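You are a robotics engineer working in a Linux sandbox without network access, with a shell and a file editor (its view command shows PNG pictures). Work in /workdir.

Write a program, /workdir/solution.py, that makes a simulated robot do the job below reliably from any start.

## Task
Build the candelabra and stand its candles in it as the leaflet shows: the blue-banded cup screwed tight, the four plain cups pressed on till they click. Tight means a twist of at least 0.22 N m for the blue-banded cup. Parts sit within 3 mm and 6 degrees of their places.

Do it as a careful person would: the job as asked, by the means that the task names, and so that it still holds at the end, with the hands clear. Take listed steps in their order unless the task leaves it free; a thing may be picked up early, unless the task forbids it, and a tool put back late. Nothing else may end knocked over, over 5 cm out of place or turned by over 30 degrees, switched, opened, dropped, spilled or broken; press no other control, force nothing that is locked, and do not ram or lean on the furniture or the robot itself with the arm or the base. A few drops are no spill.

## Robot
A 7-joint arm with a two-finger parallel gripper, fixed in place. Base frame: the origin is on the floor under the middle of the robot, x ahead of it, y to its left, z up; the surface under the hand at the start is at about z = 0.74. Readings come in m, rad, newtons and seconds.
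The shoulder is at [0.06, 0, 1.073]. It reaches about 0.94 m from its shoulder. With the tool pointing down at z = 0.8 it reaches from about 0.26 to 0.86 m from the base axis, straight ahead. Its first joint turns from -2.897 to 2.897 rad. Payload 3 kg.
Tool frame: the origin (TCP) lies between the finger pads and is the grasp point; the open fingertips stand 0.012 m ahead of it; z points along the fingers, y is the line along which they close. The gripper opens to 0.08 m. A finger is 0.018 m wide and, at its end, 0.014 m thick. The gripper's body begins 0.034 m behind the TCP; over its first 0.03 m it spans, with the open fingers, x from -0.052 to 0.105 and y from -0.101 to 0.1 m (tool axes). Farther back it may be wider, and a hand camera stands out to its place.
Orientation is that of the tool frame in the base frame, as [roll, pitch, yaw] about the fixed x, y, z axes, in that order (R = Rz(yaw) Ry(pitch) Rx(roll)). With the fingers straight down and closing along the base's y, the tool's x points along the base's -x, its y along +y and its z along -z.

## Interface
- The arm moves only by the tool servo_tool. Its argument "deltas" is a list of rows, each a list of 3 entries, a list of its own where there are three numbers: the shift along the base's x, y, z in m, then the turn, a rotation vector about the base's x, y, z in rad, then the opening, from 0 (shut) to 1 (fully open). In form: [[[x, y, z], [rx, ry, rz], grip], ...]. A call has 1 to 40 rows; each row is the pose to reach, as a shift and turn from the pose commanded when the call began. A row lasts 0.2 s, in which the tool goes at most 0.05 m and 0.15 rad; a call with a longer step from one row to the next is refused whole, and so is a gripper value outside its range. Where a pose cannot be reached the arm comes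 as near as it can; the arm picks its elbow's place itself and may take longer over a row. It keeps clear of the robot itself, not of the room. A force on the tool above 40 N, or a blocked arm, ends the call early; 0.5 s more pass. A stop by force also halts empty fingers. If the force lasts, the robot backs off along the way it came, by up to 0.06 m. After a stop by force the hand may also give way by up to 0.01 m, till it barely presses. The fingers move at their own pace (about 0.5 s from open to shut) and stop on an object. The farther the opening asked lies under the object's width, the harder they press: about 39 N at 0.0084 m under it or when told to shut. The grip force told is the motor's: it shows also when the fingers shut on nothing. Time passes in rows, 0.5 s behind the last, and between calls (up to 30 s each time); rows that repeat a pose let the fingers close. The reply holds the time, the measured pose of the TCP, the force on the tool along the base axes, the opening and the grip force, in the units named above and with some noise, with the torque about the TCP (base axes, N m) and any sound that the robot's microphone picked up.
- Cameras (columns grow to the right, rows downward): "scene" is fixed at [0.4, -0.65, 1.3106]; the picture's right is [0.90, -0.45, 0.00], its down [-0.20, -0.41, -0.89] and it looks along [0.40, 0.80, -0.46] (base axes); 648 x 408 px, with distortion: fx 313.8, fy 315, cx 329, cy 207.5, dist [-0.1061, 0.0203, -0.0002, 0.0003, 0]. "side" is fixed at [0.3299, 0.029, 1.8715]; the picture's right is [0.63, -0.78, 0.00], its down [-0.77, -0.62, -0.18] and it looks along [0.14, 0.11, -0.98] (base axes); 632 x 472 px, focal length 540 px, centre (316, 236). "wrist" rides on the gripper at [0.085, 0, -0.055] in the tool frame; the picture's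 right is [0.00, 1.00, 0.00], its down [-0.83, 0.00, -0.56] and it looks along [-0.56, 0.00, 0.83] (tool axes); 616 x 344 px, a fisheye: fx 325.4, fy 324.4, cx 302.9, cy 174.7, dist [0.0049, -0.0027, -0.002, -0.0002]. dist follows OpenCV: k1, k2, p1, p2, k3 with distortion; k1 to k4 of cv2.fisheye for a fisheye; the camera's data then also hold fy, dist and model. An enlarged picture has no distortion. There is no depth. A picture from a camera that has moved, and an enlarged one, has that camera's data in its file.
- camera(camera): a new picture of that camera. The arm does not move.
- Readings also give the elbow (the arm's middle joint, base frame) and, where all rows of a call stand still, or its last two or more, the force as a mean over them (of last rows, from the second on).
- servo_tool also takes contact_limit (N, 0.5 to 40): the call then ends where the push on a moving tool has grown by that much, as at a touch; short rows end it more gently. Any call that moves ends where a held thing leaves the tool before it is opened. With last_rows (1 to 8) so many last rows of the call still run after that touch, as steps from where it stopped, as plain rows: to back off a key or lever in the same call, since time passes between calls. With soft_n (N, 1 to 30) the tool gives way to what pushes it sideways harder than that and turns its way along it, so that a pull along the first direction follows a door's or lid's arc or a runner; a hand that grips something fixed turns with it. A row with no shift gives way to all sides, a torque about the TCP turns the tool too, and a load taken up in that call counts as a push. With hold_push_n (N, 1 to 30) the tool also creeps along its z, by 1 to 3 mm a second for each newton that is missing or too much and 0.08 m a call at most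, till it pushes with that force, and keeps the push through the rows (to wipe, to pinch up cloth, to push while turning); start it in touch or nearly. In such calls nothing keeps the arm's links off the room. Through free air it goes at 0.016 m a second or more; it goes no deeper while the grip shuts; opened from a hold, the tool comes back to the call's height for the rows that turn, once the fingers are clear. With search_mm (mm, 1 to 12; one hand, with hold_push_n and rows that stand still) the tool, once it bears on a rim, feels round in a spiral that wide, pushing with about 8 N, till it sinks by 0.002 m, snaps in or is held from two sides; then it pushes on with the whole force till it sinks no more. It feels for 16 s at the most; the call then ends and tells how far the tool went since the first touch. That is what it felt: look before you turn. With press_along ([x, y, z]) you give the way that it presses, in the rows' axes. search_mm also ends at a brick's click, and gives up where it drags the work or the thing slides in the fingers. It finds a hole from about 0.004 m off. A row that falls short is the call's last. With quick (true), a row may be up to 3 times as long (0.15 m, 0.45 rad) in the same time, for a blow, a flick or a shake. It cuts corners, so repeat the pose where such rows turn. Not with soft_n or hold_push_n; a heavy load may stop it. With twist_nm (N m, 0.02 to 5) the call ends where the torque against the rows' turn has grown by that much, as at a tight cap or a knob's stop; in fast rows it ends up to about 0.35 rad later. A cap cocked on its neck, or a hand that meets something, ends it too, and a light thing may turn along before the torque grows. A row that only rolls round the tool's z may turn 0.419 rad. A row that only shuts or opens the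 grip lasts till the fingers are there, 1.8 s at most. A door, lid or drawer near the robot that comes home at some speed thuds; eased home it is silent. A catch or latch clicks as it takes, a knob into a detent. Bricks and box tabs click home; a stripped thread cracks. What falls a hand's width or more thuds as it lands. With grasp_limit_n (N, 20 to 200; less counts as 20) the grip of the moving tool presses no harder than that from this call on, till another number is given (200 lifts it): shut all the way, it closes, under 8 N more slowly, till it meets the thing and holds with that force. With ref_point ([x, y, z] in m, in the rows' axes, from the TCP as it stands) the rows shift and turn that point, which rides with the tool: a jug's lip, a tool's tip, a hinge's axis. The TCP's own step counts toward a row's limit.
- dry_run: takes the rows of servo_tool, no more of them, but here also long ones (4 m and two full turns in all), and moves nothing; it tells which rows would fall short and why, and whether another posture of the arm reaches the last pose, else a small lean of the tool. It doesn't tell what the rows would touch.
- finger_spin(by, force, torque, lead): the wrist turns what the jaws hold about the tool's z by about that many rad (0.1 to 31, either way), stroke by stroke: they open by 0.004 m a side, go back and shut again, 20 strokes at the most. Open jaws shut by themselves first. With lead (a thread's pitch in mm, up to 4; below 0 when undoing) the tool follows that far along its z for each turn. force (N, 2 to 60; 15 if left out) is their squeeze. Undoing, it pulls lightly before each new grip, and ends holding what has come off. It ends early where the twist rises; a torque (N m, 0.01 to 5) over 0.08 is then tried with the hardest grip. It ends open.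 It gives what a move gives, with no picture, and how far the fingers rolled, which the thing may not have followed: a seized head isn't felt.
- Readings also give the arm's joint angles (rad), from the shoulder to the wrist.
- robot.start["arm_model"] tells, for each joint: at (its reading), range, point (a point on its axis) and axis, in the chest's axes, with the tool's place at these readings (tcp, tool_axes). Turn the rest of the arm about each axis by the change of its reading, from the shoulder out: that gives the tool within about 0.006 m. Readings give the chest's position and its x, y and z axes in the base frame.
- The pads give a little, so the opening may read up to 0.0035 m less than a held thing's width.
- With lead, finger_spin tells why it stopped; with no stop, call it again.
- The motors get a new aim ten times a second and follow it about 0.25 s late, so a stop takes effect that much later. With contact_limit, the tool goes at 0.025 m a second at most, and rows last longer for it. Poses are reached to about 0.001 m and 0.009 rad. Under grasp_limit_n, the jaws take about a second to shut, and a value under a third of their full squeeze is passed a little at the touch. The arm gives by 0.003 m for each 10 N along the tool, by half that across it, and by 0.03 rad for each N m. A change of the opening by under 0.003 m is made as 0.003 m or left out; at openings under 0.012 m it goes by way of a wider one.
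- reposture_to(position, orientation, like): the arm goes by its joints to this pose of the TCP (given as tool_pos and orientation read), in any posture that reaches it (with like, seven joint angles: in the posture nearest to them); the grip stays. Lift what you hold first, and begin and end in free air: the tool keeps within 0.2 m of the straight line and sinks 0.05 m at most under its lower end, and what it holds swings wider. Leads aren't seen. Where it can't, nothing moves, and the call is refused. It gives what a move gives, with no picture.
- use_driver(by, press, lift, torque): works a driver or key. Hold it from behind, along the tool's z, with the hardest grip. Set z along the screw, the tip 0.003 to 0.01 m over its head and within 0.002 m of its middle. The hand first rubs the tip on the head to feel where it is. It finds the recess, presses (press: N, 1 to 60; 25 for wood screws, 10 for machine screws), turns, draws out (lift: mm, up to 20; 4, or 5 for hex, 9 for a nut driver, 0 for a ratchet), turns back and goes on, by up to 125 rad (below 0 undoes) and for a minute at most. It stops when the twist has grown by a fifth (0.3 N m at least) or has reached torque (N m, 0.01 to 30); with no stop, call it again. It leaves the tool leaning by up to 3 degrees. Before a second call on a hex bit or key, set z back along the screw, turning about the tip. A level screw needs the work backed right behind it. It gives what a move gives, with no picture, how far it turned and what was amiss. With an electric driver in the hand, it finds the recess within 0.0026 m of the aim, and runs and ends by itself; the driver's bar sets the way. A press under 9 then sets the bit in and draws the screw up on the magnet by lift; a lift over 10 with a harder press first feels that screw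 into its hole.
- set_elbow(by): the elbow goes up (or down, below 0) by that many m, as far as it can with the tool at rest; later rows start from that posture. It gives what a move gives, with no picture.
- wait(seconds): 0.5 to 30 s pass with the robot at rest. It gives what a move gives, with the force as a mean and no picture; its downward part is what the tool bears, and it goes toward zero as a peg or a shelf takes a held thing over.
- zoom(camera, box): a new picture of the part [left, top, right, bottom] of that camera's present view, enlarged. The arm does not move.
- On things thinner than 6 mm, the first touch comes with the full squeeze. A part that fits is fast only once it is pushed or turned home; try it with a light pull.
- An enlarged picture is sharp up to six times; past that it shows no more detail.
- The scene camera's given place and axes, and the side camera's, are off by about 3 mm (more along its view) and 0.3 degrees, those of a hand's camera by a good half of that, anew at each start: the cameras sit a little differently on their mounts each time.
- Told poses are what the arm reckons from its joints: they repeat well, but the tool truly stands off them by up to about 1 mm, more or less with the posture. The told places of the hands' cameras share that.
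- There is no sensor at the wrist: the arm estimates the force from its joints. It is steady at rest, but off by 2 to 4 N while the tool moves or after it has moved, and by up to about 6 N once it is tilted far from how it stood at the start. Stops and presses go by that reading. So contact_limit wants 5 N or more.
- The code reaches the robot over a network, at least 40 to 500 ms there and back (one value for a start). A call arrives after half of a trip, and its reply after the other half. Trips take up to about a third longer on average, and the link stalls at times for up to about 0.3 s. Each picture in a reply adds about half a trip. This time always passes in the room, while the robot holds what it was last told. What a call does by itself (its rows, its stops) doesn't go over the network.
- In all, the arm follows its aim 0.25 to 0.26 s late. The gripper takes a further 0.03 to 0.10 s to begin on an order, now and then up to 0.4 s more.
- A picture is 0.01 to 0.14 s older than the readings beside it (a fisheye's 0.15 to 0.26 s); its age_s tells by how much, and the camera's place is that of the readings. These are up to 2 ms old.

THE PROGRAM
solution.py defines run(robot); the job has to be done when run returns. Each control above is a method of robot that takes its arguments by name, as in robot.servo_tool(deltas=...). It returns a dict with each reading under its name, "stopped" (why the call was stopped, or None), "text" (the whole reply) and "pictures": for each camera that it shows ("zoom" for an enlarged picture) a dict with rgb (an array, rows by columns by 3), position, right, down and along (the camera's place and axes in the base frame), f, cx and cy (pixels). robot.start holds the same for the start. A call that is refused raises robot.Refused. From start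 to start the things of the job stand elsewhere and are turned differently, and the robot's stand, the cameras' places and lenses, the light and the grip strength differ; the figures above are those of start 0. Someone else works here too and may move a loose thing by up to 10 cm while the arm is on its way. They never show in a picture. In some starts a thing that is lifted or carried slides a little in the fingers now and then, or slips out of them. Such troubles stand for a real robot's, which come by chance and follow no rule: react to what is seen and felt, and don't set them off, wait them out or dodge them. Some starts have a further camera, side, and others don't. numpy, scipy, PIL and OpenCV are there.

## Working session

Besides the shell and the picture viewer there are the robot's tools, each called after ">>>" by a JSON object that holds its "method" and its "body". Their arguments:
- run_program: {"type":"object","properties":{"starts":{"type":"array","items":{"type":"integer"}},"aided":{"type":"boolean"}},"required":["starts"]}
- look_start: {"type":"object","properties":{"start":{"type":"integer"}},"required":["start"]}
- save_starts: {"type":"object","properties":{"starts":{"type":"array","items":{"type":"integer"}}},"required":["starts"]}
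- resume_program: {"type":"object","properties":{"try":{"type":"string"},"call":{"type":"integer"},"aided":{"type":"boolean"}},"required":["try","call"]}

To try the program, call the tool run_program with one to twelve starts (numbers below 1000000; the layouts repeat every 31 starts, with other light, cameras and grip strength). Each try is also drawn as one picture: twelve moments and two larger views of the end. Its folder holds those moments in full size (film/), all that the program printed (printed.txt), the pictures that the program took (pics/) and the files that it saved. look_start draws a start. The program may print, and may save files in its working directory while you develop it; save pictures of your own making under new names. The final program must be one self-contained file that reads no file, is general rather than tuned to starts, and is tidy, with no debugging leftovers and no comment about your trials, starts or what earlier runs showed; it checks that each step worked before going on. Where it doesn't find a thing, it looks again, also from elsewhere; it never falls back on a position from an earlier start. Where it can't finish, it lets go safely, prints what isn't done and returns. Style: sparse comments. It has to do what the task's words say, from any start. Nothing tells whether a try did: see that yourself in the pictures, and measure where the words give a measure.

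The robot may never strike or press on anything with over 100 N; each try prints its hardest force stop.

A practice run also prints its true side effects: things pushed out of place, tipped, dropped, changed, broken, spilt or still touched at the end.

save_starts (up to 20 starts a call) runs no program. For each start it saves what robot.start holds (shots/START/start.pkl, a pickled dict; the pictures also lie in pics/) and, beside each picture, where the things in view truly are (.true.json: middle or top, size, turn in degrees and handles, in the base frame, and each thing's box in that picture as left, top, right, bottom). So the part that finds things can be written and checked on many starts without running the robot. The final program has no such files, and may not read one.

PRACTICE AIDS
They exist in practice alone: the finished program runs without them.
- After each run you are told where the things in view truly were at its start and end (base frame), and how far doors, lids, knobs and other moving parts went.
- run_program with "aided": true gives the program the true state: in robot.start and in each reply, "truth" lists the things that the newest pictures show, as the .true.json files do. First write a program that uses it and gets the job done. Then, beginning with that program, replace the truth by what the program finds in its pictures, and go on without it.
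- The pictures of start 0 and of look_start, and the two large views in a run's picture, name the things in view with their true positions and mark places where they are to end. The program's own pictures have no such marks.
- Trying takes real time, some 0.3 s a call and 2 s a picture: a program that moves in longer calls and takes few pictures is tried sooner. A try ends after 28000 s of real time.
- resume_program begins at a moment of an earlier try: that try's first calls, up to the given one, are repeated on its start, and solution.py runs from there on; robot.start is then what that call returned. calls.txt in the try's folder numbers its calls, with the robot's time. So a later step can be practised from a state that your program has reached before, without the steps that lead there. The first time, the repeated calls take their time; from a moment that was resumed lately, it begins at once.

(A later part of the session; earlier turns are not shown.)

```bash
cd /workdir && cat src/j_job.py
```

```text
class Slot(NamedTuple):
    """A place in the candelabra, on the rod or on an arm. Heights are over the table, in mm:
    of the seated part, of the pin that it goes onto or into, and the lowest that the rod leaves the hand."""
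    name: str
    height: float
    arm: int = None
    pin: Shape = ROD
    pin_height: float = 0
    lowest: float = 0

    @property
    def kind(self):
        return KINDS[self.name]

    @property
    def depth(self):
        """From where the part meets the pin down to its seat."""
        return self.pin.height + (self.pin_height - self.height) * MM

    def __str__(self):
        return f"{self.name} " + ("in the middle" if self.arm is None else f"on arm {self.arm + 1}")


LEAFLET = [Slot("stem", 28, lowest=101), Slot("collar", 98), Slot("branch", 112, lowest=158), Slot("ball", 142),
           Slot("pan", 174), Slot("blue-banded cup", 178.2),
           *(Slot("pan", 132, arm, SEAT, 112) for arm in range(4)),
           *(Slot("plain cup", 136.3, arm, PEG, 112) for arm in range(4)),
           *(Slot("blue candle", 153, arm, CUP, 136.3) for arm in range(4)),
           Slot("cream candle", 195, None, BLUE_CUP, 178.2)]
BRANCH_SLOT = LEAFLET[2]
ANY_TILT = (0, 12, -12, 22, -22, -39)


class Job:
    ATTEMPTS = 9

    def __init__(self, robot):
        self.arm = Arm(robot)
        self.camera = Camera(self.arm)
        self.room = Room(self.arm, self.camera)
        self.hand = Hand(self.arm, self.camera, self.room)
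        self.foot, self.staged, self.placed, self.fast, self.done = None, None, {}, set(), []
        self.faults = Trouble, robot.Refused, ValueError, IndexError

    def build(self):
        self.persist(self.get_ready)
        self.persist(self.make_room)
        for _ in range(len(LEAFLET) + self.ATTEMPTS):
            self.persist(self.go_on)
            if not self.undone():
                self.persist(self.look_over)
            if not self.undone():
                return

    def undone(self):
        return [slot for slot in LEAFLET if slot not in self.done]

    def missing(self):
        """The kinds of part of which too few lie about for the places still to be filled."""
        needed = [slot.kind for slot in self.undone()] + [KINDS["foot"]] * (not self.foot)
        return [kind for kind in KINDS.values() if needed.count(kind) > sum(p.kind is kind for p in self.room.loose)]

    def leave(self):
        """Lets go of what is held and takes the hand up and away."""
        with suppress(*self.faults):
            self.let_go()
        with suppress(*self.faults):
            if self.hand.part:
                self.arm.feel(self.arm.pose.shifted(-UP * Room.SAFE), 6)
                self.hand.release()
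            self.arm.rise_to((self.room.table or self.arm.pose.p[2]) + Room.SAFE)

    def persist(self, step):
        for attempt in range(self.ATTEMPTS):
            try:
                if attempt:
                    self.recover(attempt)
                return step(attempt)
            except self.faults as why:
                print("Trouble:", why)
        raise Trouble("too many attempts")

    def recover(self, attempt):
        """Frees the hand and finds out how things lie now."""
        lost = self.let_go()
        if self.foot and not (lost and self.room.find_again(lost)):
            self.follow_foot()
            self.room.survey(self.missing() if attempt > 1 else ())

    def let_go(self):
        """Puts down whatever is still held. Gives the part that has slipped out, if any."""
        arm, hand = self.arm, self.hand
        arm.note(arm.robot.wait(seconds=0.5))
        if hand.part and arm.width < hand.part.kind.span * MM / 2:
            return hand.release()
        if hand.part:
            hand.part.pose = arm.pose @ hand.hold
            hand.put_down(hand.part.rest, ANY_TILT, look=False)
        return None

    def drift(self, by):
        """Notes that the candelabra has slid over the table."""
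        for part in self.room.built:
            part.pose = part.pose.shifted(at_height(by, 0))

    def follow_foot(self):
        self.arm.rise_to(self.room.table + Room.SAFE)
        view = self.room.zoom_on(self.foot.pose.p, 0.18)
        free = freedom(np.eye(3)[:2] * 5 * MM)
        if view and refine([view], FOOT, self.foot.pose, free, 4 * MM).score < 0.3:
            match = locate([view], FOOT, [self.foot.pose], free, 0.11)
            if match.score > 0.45:
                self.drift(match.pose.p - self.foot.pose.p)

    def follow_arms(self):
        """Finds how the branch is turned, from its ends and what they carry."""
        branch, seen = self.placed[BRANCH_SLOT], []
        tops = {slot.arm: (slot.kind.model, slot.height - BRANCH_SLOT.height) for slot in self.done}
        ends = [(*tops.get(arm, (SEAT, 0)), end) for arm, end in enumerate(ARM_ENDS)]
        crown = Part(Kind("branch", Group(*((shape, end + UP * z) for shape, z, end in ends)), "", 0.42), branch.pose)
        free = freedom(np.diag([2, 2, 1]) * MM, [UP * 8 * DEG])
        for _ in range(3):
            seen.append(self.hand.face(crown, 0.3, 25, seen))
            pose = self.hand.sight(crown, 6 * MM, free, range(-45, 45, 2))
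            if pose is not None:
                by = UP * heading(branch.pose.R.T @ pose.R[:, 0])
                for part in self.room.built:
                    part.pose = part.pose.turned(by, branch.pose.p)
                return

    def get_ready(self, attempt):
        """Checks the camera, surveys the table and measures the foot."""
        arm, room = self.arm, self.room
        arm.fingers(Arm.OPEN)
        arm.rise_to(arm.robot.start["tool_pos"][2] + 0.12)
        if not self.camera.calibrate() and attempt < 2:
            arm.move(arm.pose.turned(UP * 0.6, arm.pose.p))
            raise Trouble("the fingers did not show clearly")
        room.survey(self.missing() if room.surveys else ())
        foot = next((part for part in room.loose if part.kind.model is STAND), None)
        if not foot or attempt < 2 and self.missing():
            raise Trouble("not all parts were found")
        seen, views = [], []
        for _ in range(2):
            seen.append(self.hand.face(foot, 0.3, 35, seen))
            views.append(self.camera.close(foot.centre, 0.11))
        free = freedom(np.eye(3) * 5 * MM)
        rim = locate(views, FOOT, [foot.pose], free, 10 * MM)
        starts = [rim.pose.shifted(UP * z * MM) for z in (0, -2, 2, -4, 4)]
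        match = max((refine(views, ROD, start, free) for start in starts), key=lambda m: m.score)
        if min(rim.score, match.score) < foot.kind.least:
            raise Trouble("the foot is no longer where it was")
        room.loose.remove(foot)
        for part in room.loose:
            part.pose = part.pose.shifted(UP * (match.pose.p[2] - room.table))
        self.foot, foot.pose, room.table, room.built = foot, match.pose, match.pose.p[2], [foot]

    def make_room(self, attempt):
        """Moves the parts away that the arms will overhang."""
        room, hand = self.room, self.hand
        rings = np.array([level(a * DEG) * r for a in range(360) for r in np.arange(0, 0.118, 0.002)])
        crown = [at_height(self.foot.centre, room.table + 0.175) + rings]
        for part in [p for p in room.loose if p.kind.name not in ("stem", "collar", "branch")]:
            if apart(part.centre, self.foot.centre) < 0.22:
                if hand.best_grip(part, ANY_TILT, None, room.relief(part, extra=crown)).cost > 30:
                    self.set_aside(part, ANY_TILT, crown)

    def shift(self, part, tilts, lean, later, extra=(), limit=np.inf):
        """Takes a part to a clearing and leaves it there with that lean. Tells whether there was a way."""
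        outlook = remembered(lambda hold: self.hand.best_rest(part, hold, lean, later, extra)[0])
        if self.hand.best_grip(part, tilts, outlook).cost >= limit:
            return False
        self.hand.take(part, tilts, outlook)
        self.hand.put_down(lean, later, extra)
        return True

    def set_aside(self, part, later, extra=()):
        """Takes a part to a clearing as it is, if need be with a mere pinch. Tells whether there was a way."""
        hand = self.hand
        square = hand.best_grip(part, ANY_TILT).cost
        pinch = hand.best_grip(part, ()).cost if square > 25 else np.inf
        if min(square, pinch) > Relief.BLOCKED and self.unblock(part):
            return self.set_aside(part, later, extra)
        if square <= pinch:
            return self.shift(part, ANY_TILT, part.rest, later, extra) and part
        hand.take(part, ())
        hand.put_down(part.rest, later, extra, look=False)
        return self.settled(part)

    def settled(self, part):
        """Finds how a part has come to rest that was let go unsteadily."""
        self.room.loose.remove(part)
        if not self.room.find_again(part):
            raise Trouble(f"the {part.kind.name} has rolled away")
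        return self.room.loose[-1]

    def bring_on(self, part):
        """One move toward having a part upright and free to take. Tells whether there was one."""
        if part.upright:
            return self.set_aside(part, part.kind.tilts)
        if part.flat and self.shift(part, Hand.TURNING, 84, Hand.TURNING):
            return self.settled(part)
        if not part.lying:
            return self.shift(part, Hand.TURNING, 90, Hand.TURNING) or self.set_aside(part, Hand.TURNING)
        if part is not self.staged:
            if self.shift(part, Hand.TURNING, 0, part.kind.tilts, limit=20):
                return True
            self.staged = self.set_aside(part, Hand.TURNING)
            if self.staged:
                return True
        self.staged = None
        return self.shift(part, Hand.TURNING, 0, part.kind.tilts)

    def unblock(self, part):
        """Moves a neighbour that keeps the fingers from a part."""
        for other in sorted(self.room.loose, key=lambda p: apart(p.centre, part.centre))[1:4]:
            if self.hand.best_grip(part, ANY_TILT, None, self.room.relief(part, other)).cost < Relief.BLOCKED:
                if self.shift(other, ANY_TILT, other.rest, ANY_TILT):
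                    return True
        return False

    def fetch(self, slot):
        kind, hand = slot.kind, self.hand
        for _ in range(8):
            parts = [part for part in self.room.loose if part.kind is kind]
            if not parts:
                raise Trouble(f"no {kind.name} was found")
            outlook = remembered(lambda hold: self.placing(slot, hold)[0])
            costs = [hand.best_grip(part, kind.tilts, outlook).cost if part.upright else np.inf for part in parts]
            with suppress(Misjudged):
                if min(costs) < np.inf:
                    return hand.take(parts[np.argmin(costs)], kind.tilts, outlook)
                parts.sort(key=lambda part: hand.best_grip(part, Hand.TURNING).cost)
                if not any(map(self.bring_on, parts)):
                    break
        raise Trouble(f"the {kind.name} cannot be gripped")

    def seat(self, slot):
        place = self.foot.pose.p if slot.arm is None else self.placed[BRANCH_SLOT].pose.point(ARM_ENDS[slot.arm] * MM)
        return Pose(at_height(place, self.room.table + slot.height * MM))

    def placing(self, slot, hold):
        """The cost and the hand's pose of the best way to bring a part so held to its seat."""
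        seat = self.seat(slot)
        outward = heading(seat.p - self.arm.chain.shoulder)
        turns = range(45, 360, 90) if slot.name == "branch" else range(0, 360, 15)
        poses = [seat.turned(UP * (outward + a * DEG), seat.p) @ hold.inverse() for a in turns]
        short = max(0, self.room.table + slot.lowest * MM - poses[0].p[2])
        relief = self.room.relief(*([self.foot] if slot.arm is None else []))
        risk = self.hand.risks(relief, [pose.shifted(UP * short) for pose in poses], jaws(slot.kind, hold),
                               slot.depth + 0.045 - short)
        return risk.min() if risk.min() < Relief.BLOCKED else np.inf, poses[risk.argmin()]

    def lookout(self, slot, pose, tip):
        """A pose over the seat from which the camera sees past the fingers and the held part to the pin's tip."""
        hand, ahead = self.hand, level(heading(-pose.R[:, 0]))
        fingers = hand_points(round(self.arm.width / MM))
        held = np.vstack([hand.hold.point(slot.kind.model.surface[::5]), fingers[fingers[:, 2] > -20 * MM]])
        shifts = [(ahead * a + pose.R[:, 1] * b) * MM for a in range(-15, 61, 15) for b in (0, -25, 25, -45, 45)]
        poses = [pose.shifted(UP * (slot.depth + 0.04) + shift) for shift in shifts]
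        risk = self.room.relief().risks(poses, self.arm.width, 0)
        cost = np.where(risk < Relief.BLOCKED, risk + 100 * np.linalg.norm(shifts, axis=1), np.inf)
        for i, above in enumerate(poses):
            eye = above.point(self.camera.mount.p)
            gap = np.linalg.norm(np.cross(above.point(held) - eye, unit(tip - eye)), axis=1).min()
            cost[i] += 4 * max(0, 15 - gap / MM)
        if cost.min() == np.inf:
            raise Trouble(f"the place for the {slot.name} cannot be looked at")
        return poses[cost.argmin()]

    def find_seat(self, slot, pose):
        """Looks at the held part, and at the pin from above it."""
        hand, seat = self.hand, self.seat(slot)
        pin = Part(Kind("pin", slot.pin, "", 0.4), seat.shifted(UP * (slot.pin_height - slot.height) * MM))
        tip = pin.pose.along(slot.pin.height)
        above = self.lookout(slot, pose, tip)
        hand.travel(above, above.p[2] - max(pose.p[2], self.room.table + slot.lowest * MM))
        hand.review()
        view = self.camera.close(tip - UP * 8 * MM, 20 * MM + slot.pin.radius)
        match = locate([view], slot.pin, [pin.pose], freedom(np.diag([2, 2, 0.3]) * MM), 7 * MM)
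        if match.score < pin.kind.least:
            for below in [other for other in self.done if other.arm == slot.arm and other.height < slot.height][-1:]:
                self.done.remove(below)
            raise Trouble(f"the place for the {slot.name} is not where it was")
        self.drift(match.pose.p - seat.p)

    def above_seat(self, slot):
        return self.arm.pose.point(self.hand.hold.p)[2] - self.seat(slot).p[2]

    def lower(self, slot):
        """Lets the held part down its pin. Tells whether it got as far as it should."""
        arm = self.arm
        end = max(-1.5 * MM, self.above_seat(slot) + self.room.table + slot.lowest * MM - arm.pose.p[2])
        for height, speed in ((slot.depth - 6 * MM, 0.008), (end + 6 * MM, 0.022), (end, 0.008)):
            way = self.above_seat(slot) - max(height, end)
            if way > MM and arm.feel(arm.pose.shifted(-UP * way), 7, speed):
                break
        return self.above_seat(slot) < end + {"blue-banded cup": 12.5, "plain cup": 8.5}.get(slot.name, 5) * MM

    def insert(self, slot):
        arm, hand = self.arm, self.hand
        for ahead, aside in ((0, 0), (0, 0), (1.4, 0), (-1.4, 0), (0, 1.4), (0, -1.4)):
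            cost, pose = self.placing(slot, hand.hold)
            if cost == np.inf:
                raise Trouble(f"the hand cannot get to the {slot}")
            nudge = (level(heading(-pose.R[:, 0])) * ahead + pose.R[:, 1] * aside) * MM
            hand.failed.append(pose)
            self.find_seat(slot, pose)
            pose = hand.aligned(pose, self.seat(slot).shifted(nudge))
            arm.move(pose.shifted(UP * (slot.depth + 0.025)), pose.shifted(UP * (slot.depth + 6 * MM)), speed=0.06)
            if self.lower(slot):
                hand.failed.pop()
                return
            arm.rise(slot.depth + 0.03 - self.above_seat(slot), 0.04)
        raise Trouble(f"the {slot.name} does not go on")

    def screw(self):
        """Turns the held cup down until it has twice in a row taken the full twist."""
        arm, start, tight = self.arm, self.arm.pose, 0
        for _ in range(9):
            z = np.clip(arm.pose.p[2], start.p[2] - 7 * MM, start.p[2])
            if arm.width > self.hand.part.kind.span * MM + 5 * MM:
                back = np.linspace(0, arm.q[6] + 1.2, 6)[1:]
                arm.opening = arm.width
                arm.move(*(Pose(at_height(start.p, z), turn(UP * angle) @ arm.pose.R) for angle in back))
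            reply = arm.note(arm.robot.finger_spin(by=10, force=25, torque=0.34, lead=1.25))
            tight = tight + 1 if "rose to the torque" in reply["text"] else 0
            if tight == 2:
                return True
        return False

    def unscrew(self):
        for _ in range(3):
            self.arm.note(self.arm.robot.finger_spin(by=-12, force=30, torque=0.6, lead=-1.25))
            if self.arm.width < self.hand.part.kind.span * MM + 3 * MM:
                return
        self.hand.release()
        raise Trouble("the cup does not come off")

    def press(self):
        """Pushes down, harder and harder, until there is a click."""
        arm, clicks = self.arm, self.arm.clicks
        for force in (12, 15, 18, 21, 24, 27, 31):
            if arm.clicks == clicks:
                arm.run([arm.pose] * 8, hold_push_n=force, press_along=(-UP).tolist())
        arm.run([arm.pose] * 6, hold_push_n=4, press_along=(-UP).tolist())

    def press_rim(self, slot):
        """Presses a cup home with the fingertips on its rim."""
        arm, hand, cup = self.arm, self.hand, self.placed[slot]
        poses = [Pose(cup.pose.along(CUP.height + 12 * MM), tool_axes(a * DEG)) for a in range(0, 360, 15)]
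        pose = poses[hand.risks(self.room.relief(cup), poses, 14 * MM).argmin()]
        hand.travel(pose.shifted(UP * Hand.HOVER))
        arm.fingers(14 * MM)
        if arm.feel(pose.shifted(-UP * 4 * MM), 6, 0.015):
            self.press()
            self.fast.add(slot)
        arm.rise(Hand.HOVER)

    def enter(self, slot, part):
        """Notes that a part is on its pin or, without a part, that the pin is empty."""
        self.placed[slot] = part
        self.room.built = [self.foot, *filter(None, self.placed.values())]

    def inspect(self, slot):
        """Looks at a part on its pin, if need be from several sides. Tells whether it is there."""
        part, seen, branch = self.placed.get(slot) or Part(slot.kind, self.seat(slot)), [], slot.name == "branch"
        free = freedom(np.diag([1, 1, 3]) * MM, [(2 * DEG, 0, 0), (0, 2 * DEG, 0), UP * branch * 8 * DEG])
        self.enter(slot, part)
        for _ in range(3):
            seen.append(self.hand.face(part, 0.27 if branch else 0.19, 45, seen))
            pose = self.hand.sight(part, 8 * MM, free, range(-45, 45, 3) if branch else (0,), True)
            if pose is not None and apart(pose.p, self.seat(slot).p) < 6 * MM:
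                self.drift((pose.p - self.seat(slot).p) * ("cup" in slot.name))
                part.pose = pose
                return True
        return False

    def seated(self, slot):
        pose = self.placed[slot].pose
        return pose.p[2] < self.seat(slot).p[2] + 2.5 * MM and pose.lean < 5 * DEG

    def finished(self, slot):
        return self.seated(slot) and (slot in self.fast or "cup" not in slot.name)

    def retake(self, slot):
        """Grips a part that is on its pin but not home, and sets it on again."""
        arm, part = self.arm, self.placed[slot]
        self.enter(slot, None)
        self.room.loose.append(part)
        self.hand.grasp(part, part.kind.tilts)
        if slot.name == "blue-banded cup" and slot in self.fast:
            self.unscrew()
        elif "cup" in slot.name:
            return self.lower(slot)
        self.fast.discard(slot)
        arm.rise(slot.depth + 0.03 - self.above_seat(slot), 0.04)
        self.insert(slot)

    def fasten(self, slot):
        """Screws or presses the held part home, if it is a cup, and lets go of it."""
        clicks = self.arm.clicks
        try:
            if slot.name == "blue-banded cup" and self.screw():
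                self.fast.add(slot)
            if slot.name == "plain cup":
                self.press()
        finally:
            if slot.name == "plain cup" and self.arm.clicks > clicks:
                self.fast.add(slot)
            part = self.hand.part
            self.enter(slot, part)
            self.hand.release()
            part.pose = Pose(self.seat(slot).p, turn(UP * heading(part.pose.R[:, 0])))

    def fit(self, slot, attempt):
        """Brings one part into its place, makes it fast there, and checks it."""
        if slot.arm is not None and (attempt or self.done[-1].arm is None):
            self.follow_arms()
        if not ((self.placed.get(slot) or attempt and slot.kind in self.missing()) and self.inspect(slot)):
            self.enter(slot, None)
            self.fast.discard(slot)
            self.fetch(slot)
            self.insert(slot)
            self.fasten(slot)
        elif self.finished(slot):
            return
        elif slot.name == "plain cup" and self.seated(slot):
            self.press_rim(slot)
        else:
            self.retake(slot)
            self.fasten(slot)
        if not (self.inspect(slot) and self.finished(slot)):
            raise Trouble(f"the {slot} is not home yet")

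    def go_on(self, attempt):
        slot = self.undone()[0]
        self.fit(slot, attempt)
        self.done.append(slot)

    def look_over(self, attempt):
        """A last look from above. Candles that do not show in their places are inspected, or done again."""
        self.arm.rise_to(self.room.table + Room.SAFE)
        view = self.room.zoom_on(self.foot.pose.along(0.2), 0.13)
        for slot in LEAFLET[-5:]:
            match = view and refine([view], CANDLE, self.placed[slot].pose, freedom(np.eye(3) * MM))
            if not (match and match.score > 0.5 or self.inspect(slot) and self.finished(slot)):
                self.done.remove(slot)


def run(robot):
    job = Job(robot)
    try:
        job.build()
    except Trouble as why:
        print("Giving up:", why)
    finally:
        job.leave()
        undone = ", ".join(map(str, job.undone()))
        print(f"Not done: {undone}" if undone else "The candelabra is built and its candles stand.")
```

```bash
cd /workdir && cat src/i_hand.py
```

```text
class Misjudged(Trouble):
    """From close by, a part turns out to stand or lie otherwise than was thought."""


class Grip(NamedTuple):
    """The hand's pose and opening round a part, and the part's pose in the tool's frame once it is held."""
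    pose: Pose = None
    opening: float = 0.0
    hold: Pose = None
    cost: float = np.inf


def girth(kind, hold):
    """A part's width between the pads."""
    if abs(hold.axis[1]) < 0.15:
        return kind.span * MM
    x, y, _ = hold.point(kind.model.surface).T
    return np.ptp(y[np.abs(x) < 9 * MM])


def jaws(kind, hold):
    return girth(kind, hold) + (24 if kind.model is BRANCH else 10) * MM


def grips(part, tilts):
    """The ways to take a part squarely, with these tilts of the hand."""
    kind, toward = part.kind, heading(-part.pose.axis)
    if part.lying:
        ways = [(toward, tilt) for tilt in tilts] + [(toward + np.pi, 0)] * (0 in tilts)
    elif kind.model is BRANCH:
        ways = [(heading(part.pose.R[:, 0]) + a * DEG, 0) for a in range(45, 360, 90)]
    else:
        ways = [(a * DEG, tilt) for tilt in tilts for a in range(0, 360, 15)]
    found = []
    for (facing, tilt), higher in product(ways, (0, 3, 6)):
        R = tool_axes(facing, tilt * DEG)
        contact = [9 * MM * np.sign(tilt), 0, 12 * MM] if part.flat else [0, 0, Hand.PAD]
        pose = Pose(part.pose.along(kind.grip * MM) + UP * higher * MM - R @ contact, R)
        hold = pose.inverse() @ part.pose
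        cost = 1.5 * higher + abs(tilt - tilts[0]) / 3 + 60 * max(abs(hold.axis[1]) - 0.04, 0)
        found.append(Grip(pose, jaws(kind, hold), hold, cost))
    return found


def wedge(points):
    """By how much, in mm, what lies between the pads narrows within 3 mm of their edges. Much of it pops out."""
    x, y, z = points.T
    full, inner = (y[(np.abs(x) < 9 * MM - rim) & (z < 9.5 * MM - rim)] for rim in (0, 3 * MM))
    return (np.ptp(full) - np.ptp(inner)) / MM if len(inner) else np.inf


def pinches(part, shoulder):
    """Any grip, however askew, at which the pads meet a part at about opposite points."""
    ways = list(product(range(0, 360, 15), (0, 15, -15, 30, -30, -45), [0]))
    if apart(part.centre, shoulder) > 0.8:
        inward = heading(shoulder - part.centre) / DEG
        ways += product(inward + np.arange(-24, 25, 8), (-34, -38, -41, -46), (-150, -140, -40, -30, 30, 40, 140, 150))
    dense, found = part.surface, []
    surface = dense[::5]
    passing = np.vstack([surface - UP * lower * MM for lower in range(0, 50, 8)])
    for (facing, tilt, spin), share, higher in product(ways, (0.4, 0.55, 0.7, 0.85), (0, 2, 4, 6)):
        R = tool_axes(facing * DEG, tilt * DEG) @ turn(UP * spin * DEG)
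        pose = Pose(part.pose.along(share * part.kind.model.height) - R[:, 2] * (Hand.PAD + higher * MM), R)
        x, y, z = (points := pose.local(surface)).T
        between = points[(np.abs(x) < 9 * MM) & (z < 9.5 * MM)]
        low, high = between[:, 1].min(initial=0), between[:, 1].max(initial=0)
        if not low < 0 < high or high - low < 0.7 * part.kind.span * MM or z.min() < -31 * MM:
            continue
        left, right = (between[np.abs(between[:, 1] - end) < 0.6 * MM].mean(0) for end in (low, high))
        skew, pose = np.arccos(unit(right - left)[1]), pose.shifted(R[:, 1] * (low + high) / 2)
        x, y, z = pose.local(passing).T
        opening = 2 * np.abs(y[(np.abs(x) < 10 * MM) & (z < 12 * MM)]).max() + 8 * MM
        if skew < 28 * DEG and opening < Arm.OPEN + 3 * MM and (taper := wedge(pose.local(dense))) < 2.7:
            lever = np.hypot(*pose.local(part.centre)[::2])
            cost = higher + 20 * skew + 400 * lever + abs(tilt) / 8 + 5 * bool(spin) + 8 * taper ** 3
            found.append(Grip(pose, min(opening, Arm.OPEN), pose.inverse() @ part.pose, cost))
    return found


def alike(a, b):
    """Whether two poses are turned about the same way."""
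    return np.trace(a.R.T @ b.R) > 2.85


def squared(hold):
    """The same hold of a round part, rolled so that its x axis is on the side the fingers point to."""
    x = unit(np.cross(hold.axis, np.cross([1e-3, 0, 1], hold.axis)))
    return Pose(hold.p, np.c_[x, np.cross(hold.axis, x), hold.axis])


def remembered(outlook):
    """Works an outlook out only once for holds that are much alike."""
    known = {}

    def recall(hold):
        key = tuple(np.round(hold.axis, 1))
        if key not in known:
            known[key] = outlook(hold)
        return known[key]

    return recall


class Hand:
    """Looks at parts, takes them, carries them and puts them down."""
    PAD = 3 * MM
    HOVER = 55 * MM
    TURNING = (30, 20, 10)

    def __init__(self, arm, camera, room):
        self.arm, self.camera, self.room = arm, camera, room
        self.part = self.hold = None
        self.failed = []

    def lowest_route(self, relief, goal):
        points, routes = hand_points(round(self.arm.width / MM))[::3], []
        if self.part:
            points = np.vstack([points, self.hold.point(self.part.kind.model.surface[::7])])
        base = max(self.arm.pose.p[2], goal.p[2])
        for z in np.arange(base, max(base + 0.01, self.room.table + 0.5), 0.04):
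            path, q = self.arm.route(goal, z)
            if relief.passable(path, q, points):
                routes.append((relief.crowding(path, q, np.vstack([points, WRIST_SWEEP])), path))
                if not routes[-1][0]:
                    break
        if not routes:
            raise OutOfReach("there is no free way")
        return min(routes, key=lambda route: route[0])[1]

    def can_sink(self, relief, goal):
        """Whether the arm, in the posture that it has come to, gets down to goal as freely as was planned."""
        arm = self.arm
        way = [Pose(p, goal.R) for p in np.linspace(goal.p, arm.pose.p, 6)]
        (q, slack), planned = arm.chain.solve(way, arm.q, 7), arm.chain.solve(way)[0]
        if slack.min() < 0.02 or abs(q[0, 2] - planned[0, 2]) > (1.3 if self.part else 0.7):
            return False
        return (relief.arm_within(q).sum(1) <= 1.5 * relief.arm_within(planned).sum(1))[:4].all()

    def travel(self, goal, sink=HOVER):
        """Goes up, across and down to goal, in a posture from which the hand can sink that much farther."""
        arm, relief, safe = self.arm, self.room.relief(), self.room.table + Room.SAFE
        (q,), (slack,) = arm.chain.solve([goal])
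        if slack < 0:
            raise OutOfReach("the place is out of reach")
        try:
            arm.move(*self.lowest_route(relief, goal))
            twisted = not self.can_sink(relief, goal.shifted(-UP * sink))
        except OutOfReach:
            twisted = True
        if twisted:
            (top, _), highest = arm.lifted(goal, q, safe)
            arm.rise_to(safe)
            if not arm.reposture(*highest):
                raise Trouble("the arm found no way there")
            arm.move(top, goal)
        elif np.linalg.norm(arm.pose.p - goal.p) > 2 * MM:
            arm.move(goal)

    def risks(self, relief, poses, opening, rise=HOVER):
        """Costs of poses, with those set back that went wrong before or lie far from the present one."""
        risk = relief.risks(poses, opening, rise)
        for i, pose in enumerate(poses):
            risk[i] += 0.6 * np.arccos(np.clip((np.trace(pose.R.T @ self.arm.pose.R) - 1) / 2, -1, 1))
            failures = sum(apart(pose.p, bad.p) < 12 * MM and alike(pose, bad) for bad in self.failed)
            risk[i] += min(9 * failures, 15)
        return risk

    def sight(self, part, spread, free, turns=(0,), on_pin=False):
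        """Finds a part anew near where it is thought to be: beside it or, on a pin, above it."""
        model = part.kind.model
        view = self.camera.close(part.centre, np.hypot(model.radius, model.height / 2) + spread)
        poses = [part.pose.turned(UP * a * DEG, part.centre) for a in turns]
        ways = [UP, view.camera.R[:, 0] / 2] if on_pin else np.eye(3)[:2]
        if model is BALL and not on_pin:
            match = find_ball(view, part.centre, spread)
        else:
            match = locate([view], model, poses, free, spread, ways)
        for rise in (7, -7) if match.score < 0.9 and model is not BALL and not on_pin else ():
            if part.surface[:, 2].min() + rise * MM > self.room.table - 3 * MM:
                other = locate([view], model, [pose.shifted(UP * rise * MM) for pose in poses], free, spread)
                match = other if other.score > match.score + 0.07 else match
        return match.pose if match.score > part.kind.least else None

    def face(self, part, distance, slant, other_than=()):
        """Brings the camera to where it has a free view of a part."""
        relief, point = self.room.relief(), part.centre
        poses = [self.camera.aimed(point, distance + farther, a * DEG, (slant - less) * DEG)
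                 for farther, less in ((0, 0), (0.05, 14), (0.15, 14)) for a in range(0, 360, 20)]
        risk = self.risks(relief, poses, self.arm.width, 0)
        risk = np.where(risk < Relief.BLOCKED, risk + np.repeat([0, 6, 12], 18), np.inf)
        for i, pose in enumerate(poses):
            ray = unit(pose.point(self.camera.mount.p) - point)
            risk[i] += 15 * relief.within(point + np.outer(np.arange(0.06, 0.2, 0.004), ray))[2].any()
            risk[i] += 12 * any(pose.R[:, 1] @ seen.R[:, 1] > 0.5 for seen in other_than)
        if risk.min() == np.inf:
            raise Trouble(f"the {part.kind.name} cannot be looked at")
        self.travel(poses[risk.argmin()], 0)
        return poses[risk.argmin()]

    def best_grip(self, part, tilts, outlook=None, relief=None):
        """The grip that costs least, together with the outlook of what it is taken for.
        Without tilts any pinch will do, even one that may graze something."""
        options = grips(part, tilts) if tilts else pinches(part, self.arm.chain.shoulder)
        risk = self.risks(relief or self.room.relief(part), [g.pose for g in options], [g.opening for g in options])
        best = Grip()
        for i in np.argsort(risk + [grip.cost for grip in options]):
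            cost = risk[i] + options[i].cost
            if risk[i] < Relief.BLOCKED * (1 if tilts else 2.5) and cost < best.cost:
                cost += outlook(options[i].hold) if outlook else 0
                best = min(best, options[i]._replace(cost=cost), key=lambda grip: grip.cost)
        return best

    def grasp(self, part, tilts, outlook=None):
        """Shuts the fingers on a part, after a last look from just above it."""
        arm, kind = self.arm, part.kind
        for looks in range(4):
            grip = self.best_grip(part, tilts, outlook)
            if grip.pose is None:
                raise (Misjudged if looks else Trouble)(f"the {kind.name} cannot be gripped")
            above = grip.pose.shifted(UP * self.HOVER)
            if looks and np.linalg.norm(above.p - arm.pose.p) < 15 * MM and alike(above, arm.pose):
                break
            self.failed.append(grip.pose)
            self.travel(above)
            self.failed.pop()
            turns = (0, -7, 7) if part.lying or kind.model is BRANCH else (0,)
            pose = self.sight(part, 12 * MM, looseness(part), turns)
            if pose is None:
                self.room.loose.remove(part)
                raise Trouble(f"the {kind.name} is no longer where it was")
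            part.pose, earlier = pose, part.pose
            if abs(pose.axis @ earlier.axis) < 0.9:
                raise Misjudged(f"the {kind.name} has rolled over")
        else:
            raise Trouble(f"no grip on the {kind.name} could be settled on")
        self.failed.append(grip.pose)
        arm.opening = grip.opening
        arm.move(above, above)
        if arm.feel(grip.pose, 8, 0.025) and arm.feel(grip.pose, 6, 0.012):
            arm.rise(self.HOVER)
            raise Trouble(f"the fingers met something beside the {kind.name}")
        if part.flat:
            arm.feel(grip.pose.shifted(-UP * 9 * MM), 6, 0.005)
            grip = grip._replace(hold=arm.pose.inverse() @ part.pose)
        arm.fingers(0)
        if not (kind.span - (7 if tilts else 14)) * MM < arm.width < girth(kind, grip.hold) + (3 if tilts else 8) * MM:
            arm.fingers(grip.opening)
            arm.rise(self.HOVER)
            raise Trouble(f"the fingers missed the {kind.name}")
        self.room.loose.remove(part)
        self.part, self.hold = part, grip.hold
        self.failed.pop()

    def take(self, part, tilts, outlook=None):
        self.grasp(part, tilts, outlook)
        self.arm.rise(self.HOVER, 0.06)

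    def review(self):
        """Sees how the held part sits in the fingers."""
        arm, kind = self.arm, self.part.kind
        model = BARE_CANDLE if kind.model is CANDLE else kind.model
        if arm.width < kind.span * MM / 2:
            raise Dropped(f"the {kind.name} slipped out of the fingers")
        size = np.hypot(model.radius, model.height / 2)
        view = self.camera.close(arm.pose.point(self.hold.along(model.height / 2)), min(size, 0.06) + 12 * MM)
        pose, pads, (x, y, z) = arm.pose @ self.hold, arm.pose.along(self.PAD), arm.pose.R.T
        turns = [x * DEG * (3 if model is PAN else 1), y * 4 * DEG, z * 2 * DEG]
        free = freedom([x * MM, y * MM / 2, z * 2 * MM], turns, pose.along(model.height / 2) - pads)
        pitches = [0] if model is BALL else [0, -3, 3, -6, 6, -10, 10, -15, 15, -22, 22]
        rolls = [0, -4, 4, -8, 8] if model is PAN else [0]
        starts = [pose.turned((y * pitch + x * roll) * DEG, pads) for pitch, roll in product(pitches, rolls)]
        unmoved = refine([view], model, pose, free)
        moved = [refine([view], model, start, free) for start in scan(view, model, starts, 22 * MM, [z, y / 15], 6)]
        match = max([unmoved, *moved], key=lambda m: m.score + 0.03 * (m is unmoved))
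        if match.score < 0.5:
            raise Trouble(f"the {kind.name} does not show in the fingers as it should")
        self.hold = arm.pose.inverse() @ match.pose

    def aligned(self, hand, goal):
        """The pose next to hand that puts the held part's bottom and axis onto goal's."""
        part = hand @ self.hold
        swing = Rotation.align_vectors([goal.axis], [part.axis])[0].as_rotvec()
        return hand.turned(swing, part.p).shifted(goal.p - part.p)

    def release(self, rise=HOVER):
        """Opens the fingers and leaves the part where it is."""
        part, part.pose = self.part, self.arm.pose @ self.hold
        self.part = None
        self.arm.fingers(jaws(part.kind, self.hold))
        self.arm.rise(rise)
        return part

    def best_rest(self, part, hold, lean, tilts, extra=()):
        """Where to put a part down with that lean, so that it can be taken with these tilts of the hand."""
        relief, opening, best = self.room.relief(part, extra=extra), jaws(part.kind, hold), (np.inf, None, None)
        for rank, place in enumerate(self.room.clearings(part)):
            if 1.5 * rank > best[0]:
                break
            rests = [resting(part.kind, place, self.room.table, lean * DEG, a * DEG) for a in range(0, 360, 20)]
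            if 25 < lean < 155:
                after = [grips(Part(part.kind, rest), tilts[:1])[1] for rest in rests]
                later = relief.risks([grip.pose for grip in after], after[0].opening)
            else:
                later = np.full(len(rests), self.best_grip(Part(part.kind, rests[0]), tilts, None, relief).cost)
            for drop in (0, 3, 6, 12, 21):
                poses = [rest.shifted(UP * drop * MM) @ squared(hold).inverse() for rest in rests]
                risk = self.risks(relief, poses, opening)
                cost = np.where((risk < Relief.BLOCKED) & (later < Relief.BLOCKED), risk + later, np.inf)
                cost += 1.5 * rank + 2 * drop
                if cost.min() < best[0]:
                    best = cost.min(), poses[cost.argmin()], rests[cost.argmin()].shifted(UP * drop * MM)
                if best[0] < 2 * drop + 20:
                    break
        return best

    def put_down(self, lean, tilts, extra=(), look=True):
        _, pose, rest = self.best_rest(self.part, self.hold, lean, tilts, extra)
        if pose is None:
            raise Trouble(f"there is no free place for the {self.part.kind.name}")
        self.travel(pose.shifted(UP * self.HOVER))
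        if look:
            self.review()
        pose = self.aligned(pose, rest)
        lowest = pose.point(hand_points(round(jaws(self.part.kind, self.hold) / MM)))[:, 2].min()
        pose = pose.shifted(UP * max(-0.5 * MM, self.room.table + 1.5 * MM - lowest))
        self.arm.move(pose.shifted(UP * 10 * MM), speed=0.08)
        if self.arm.feel(pose, 7, 0.01) and self.arm.pose.p[2] > pose.p[2] + 3 * MM:
            self.arm.feel(pose, 9, 0.01)
        part = self.release()
        toward = heading(part.pose.axis if part.lying else part.pose.R[:, 0])
        part.pose = resting(part.kind, part.centre, self.room.table, lean * DEG, toward)
        self.room.loose.append(part)
```

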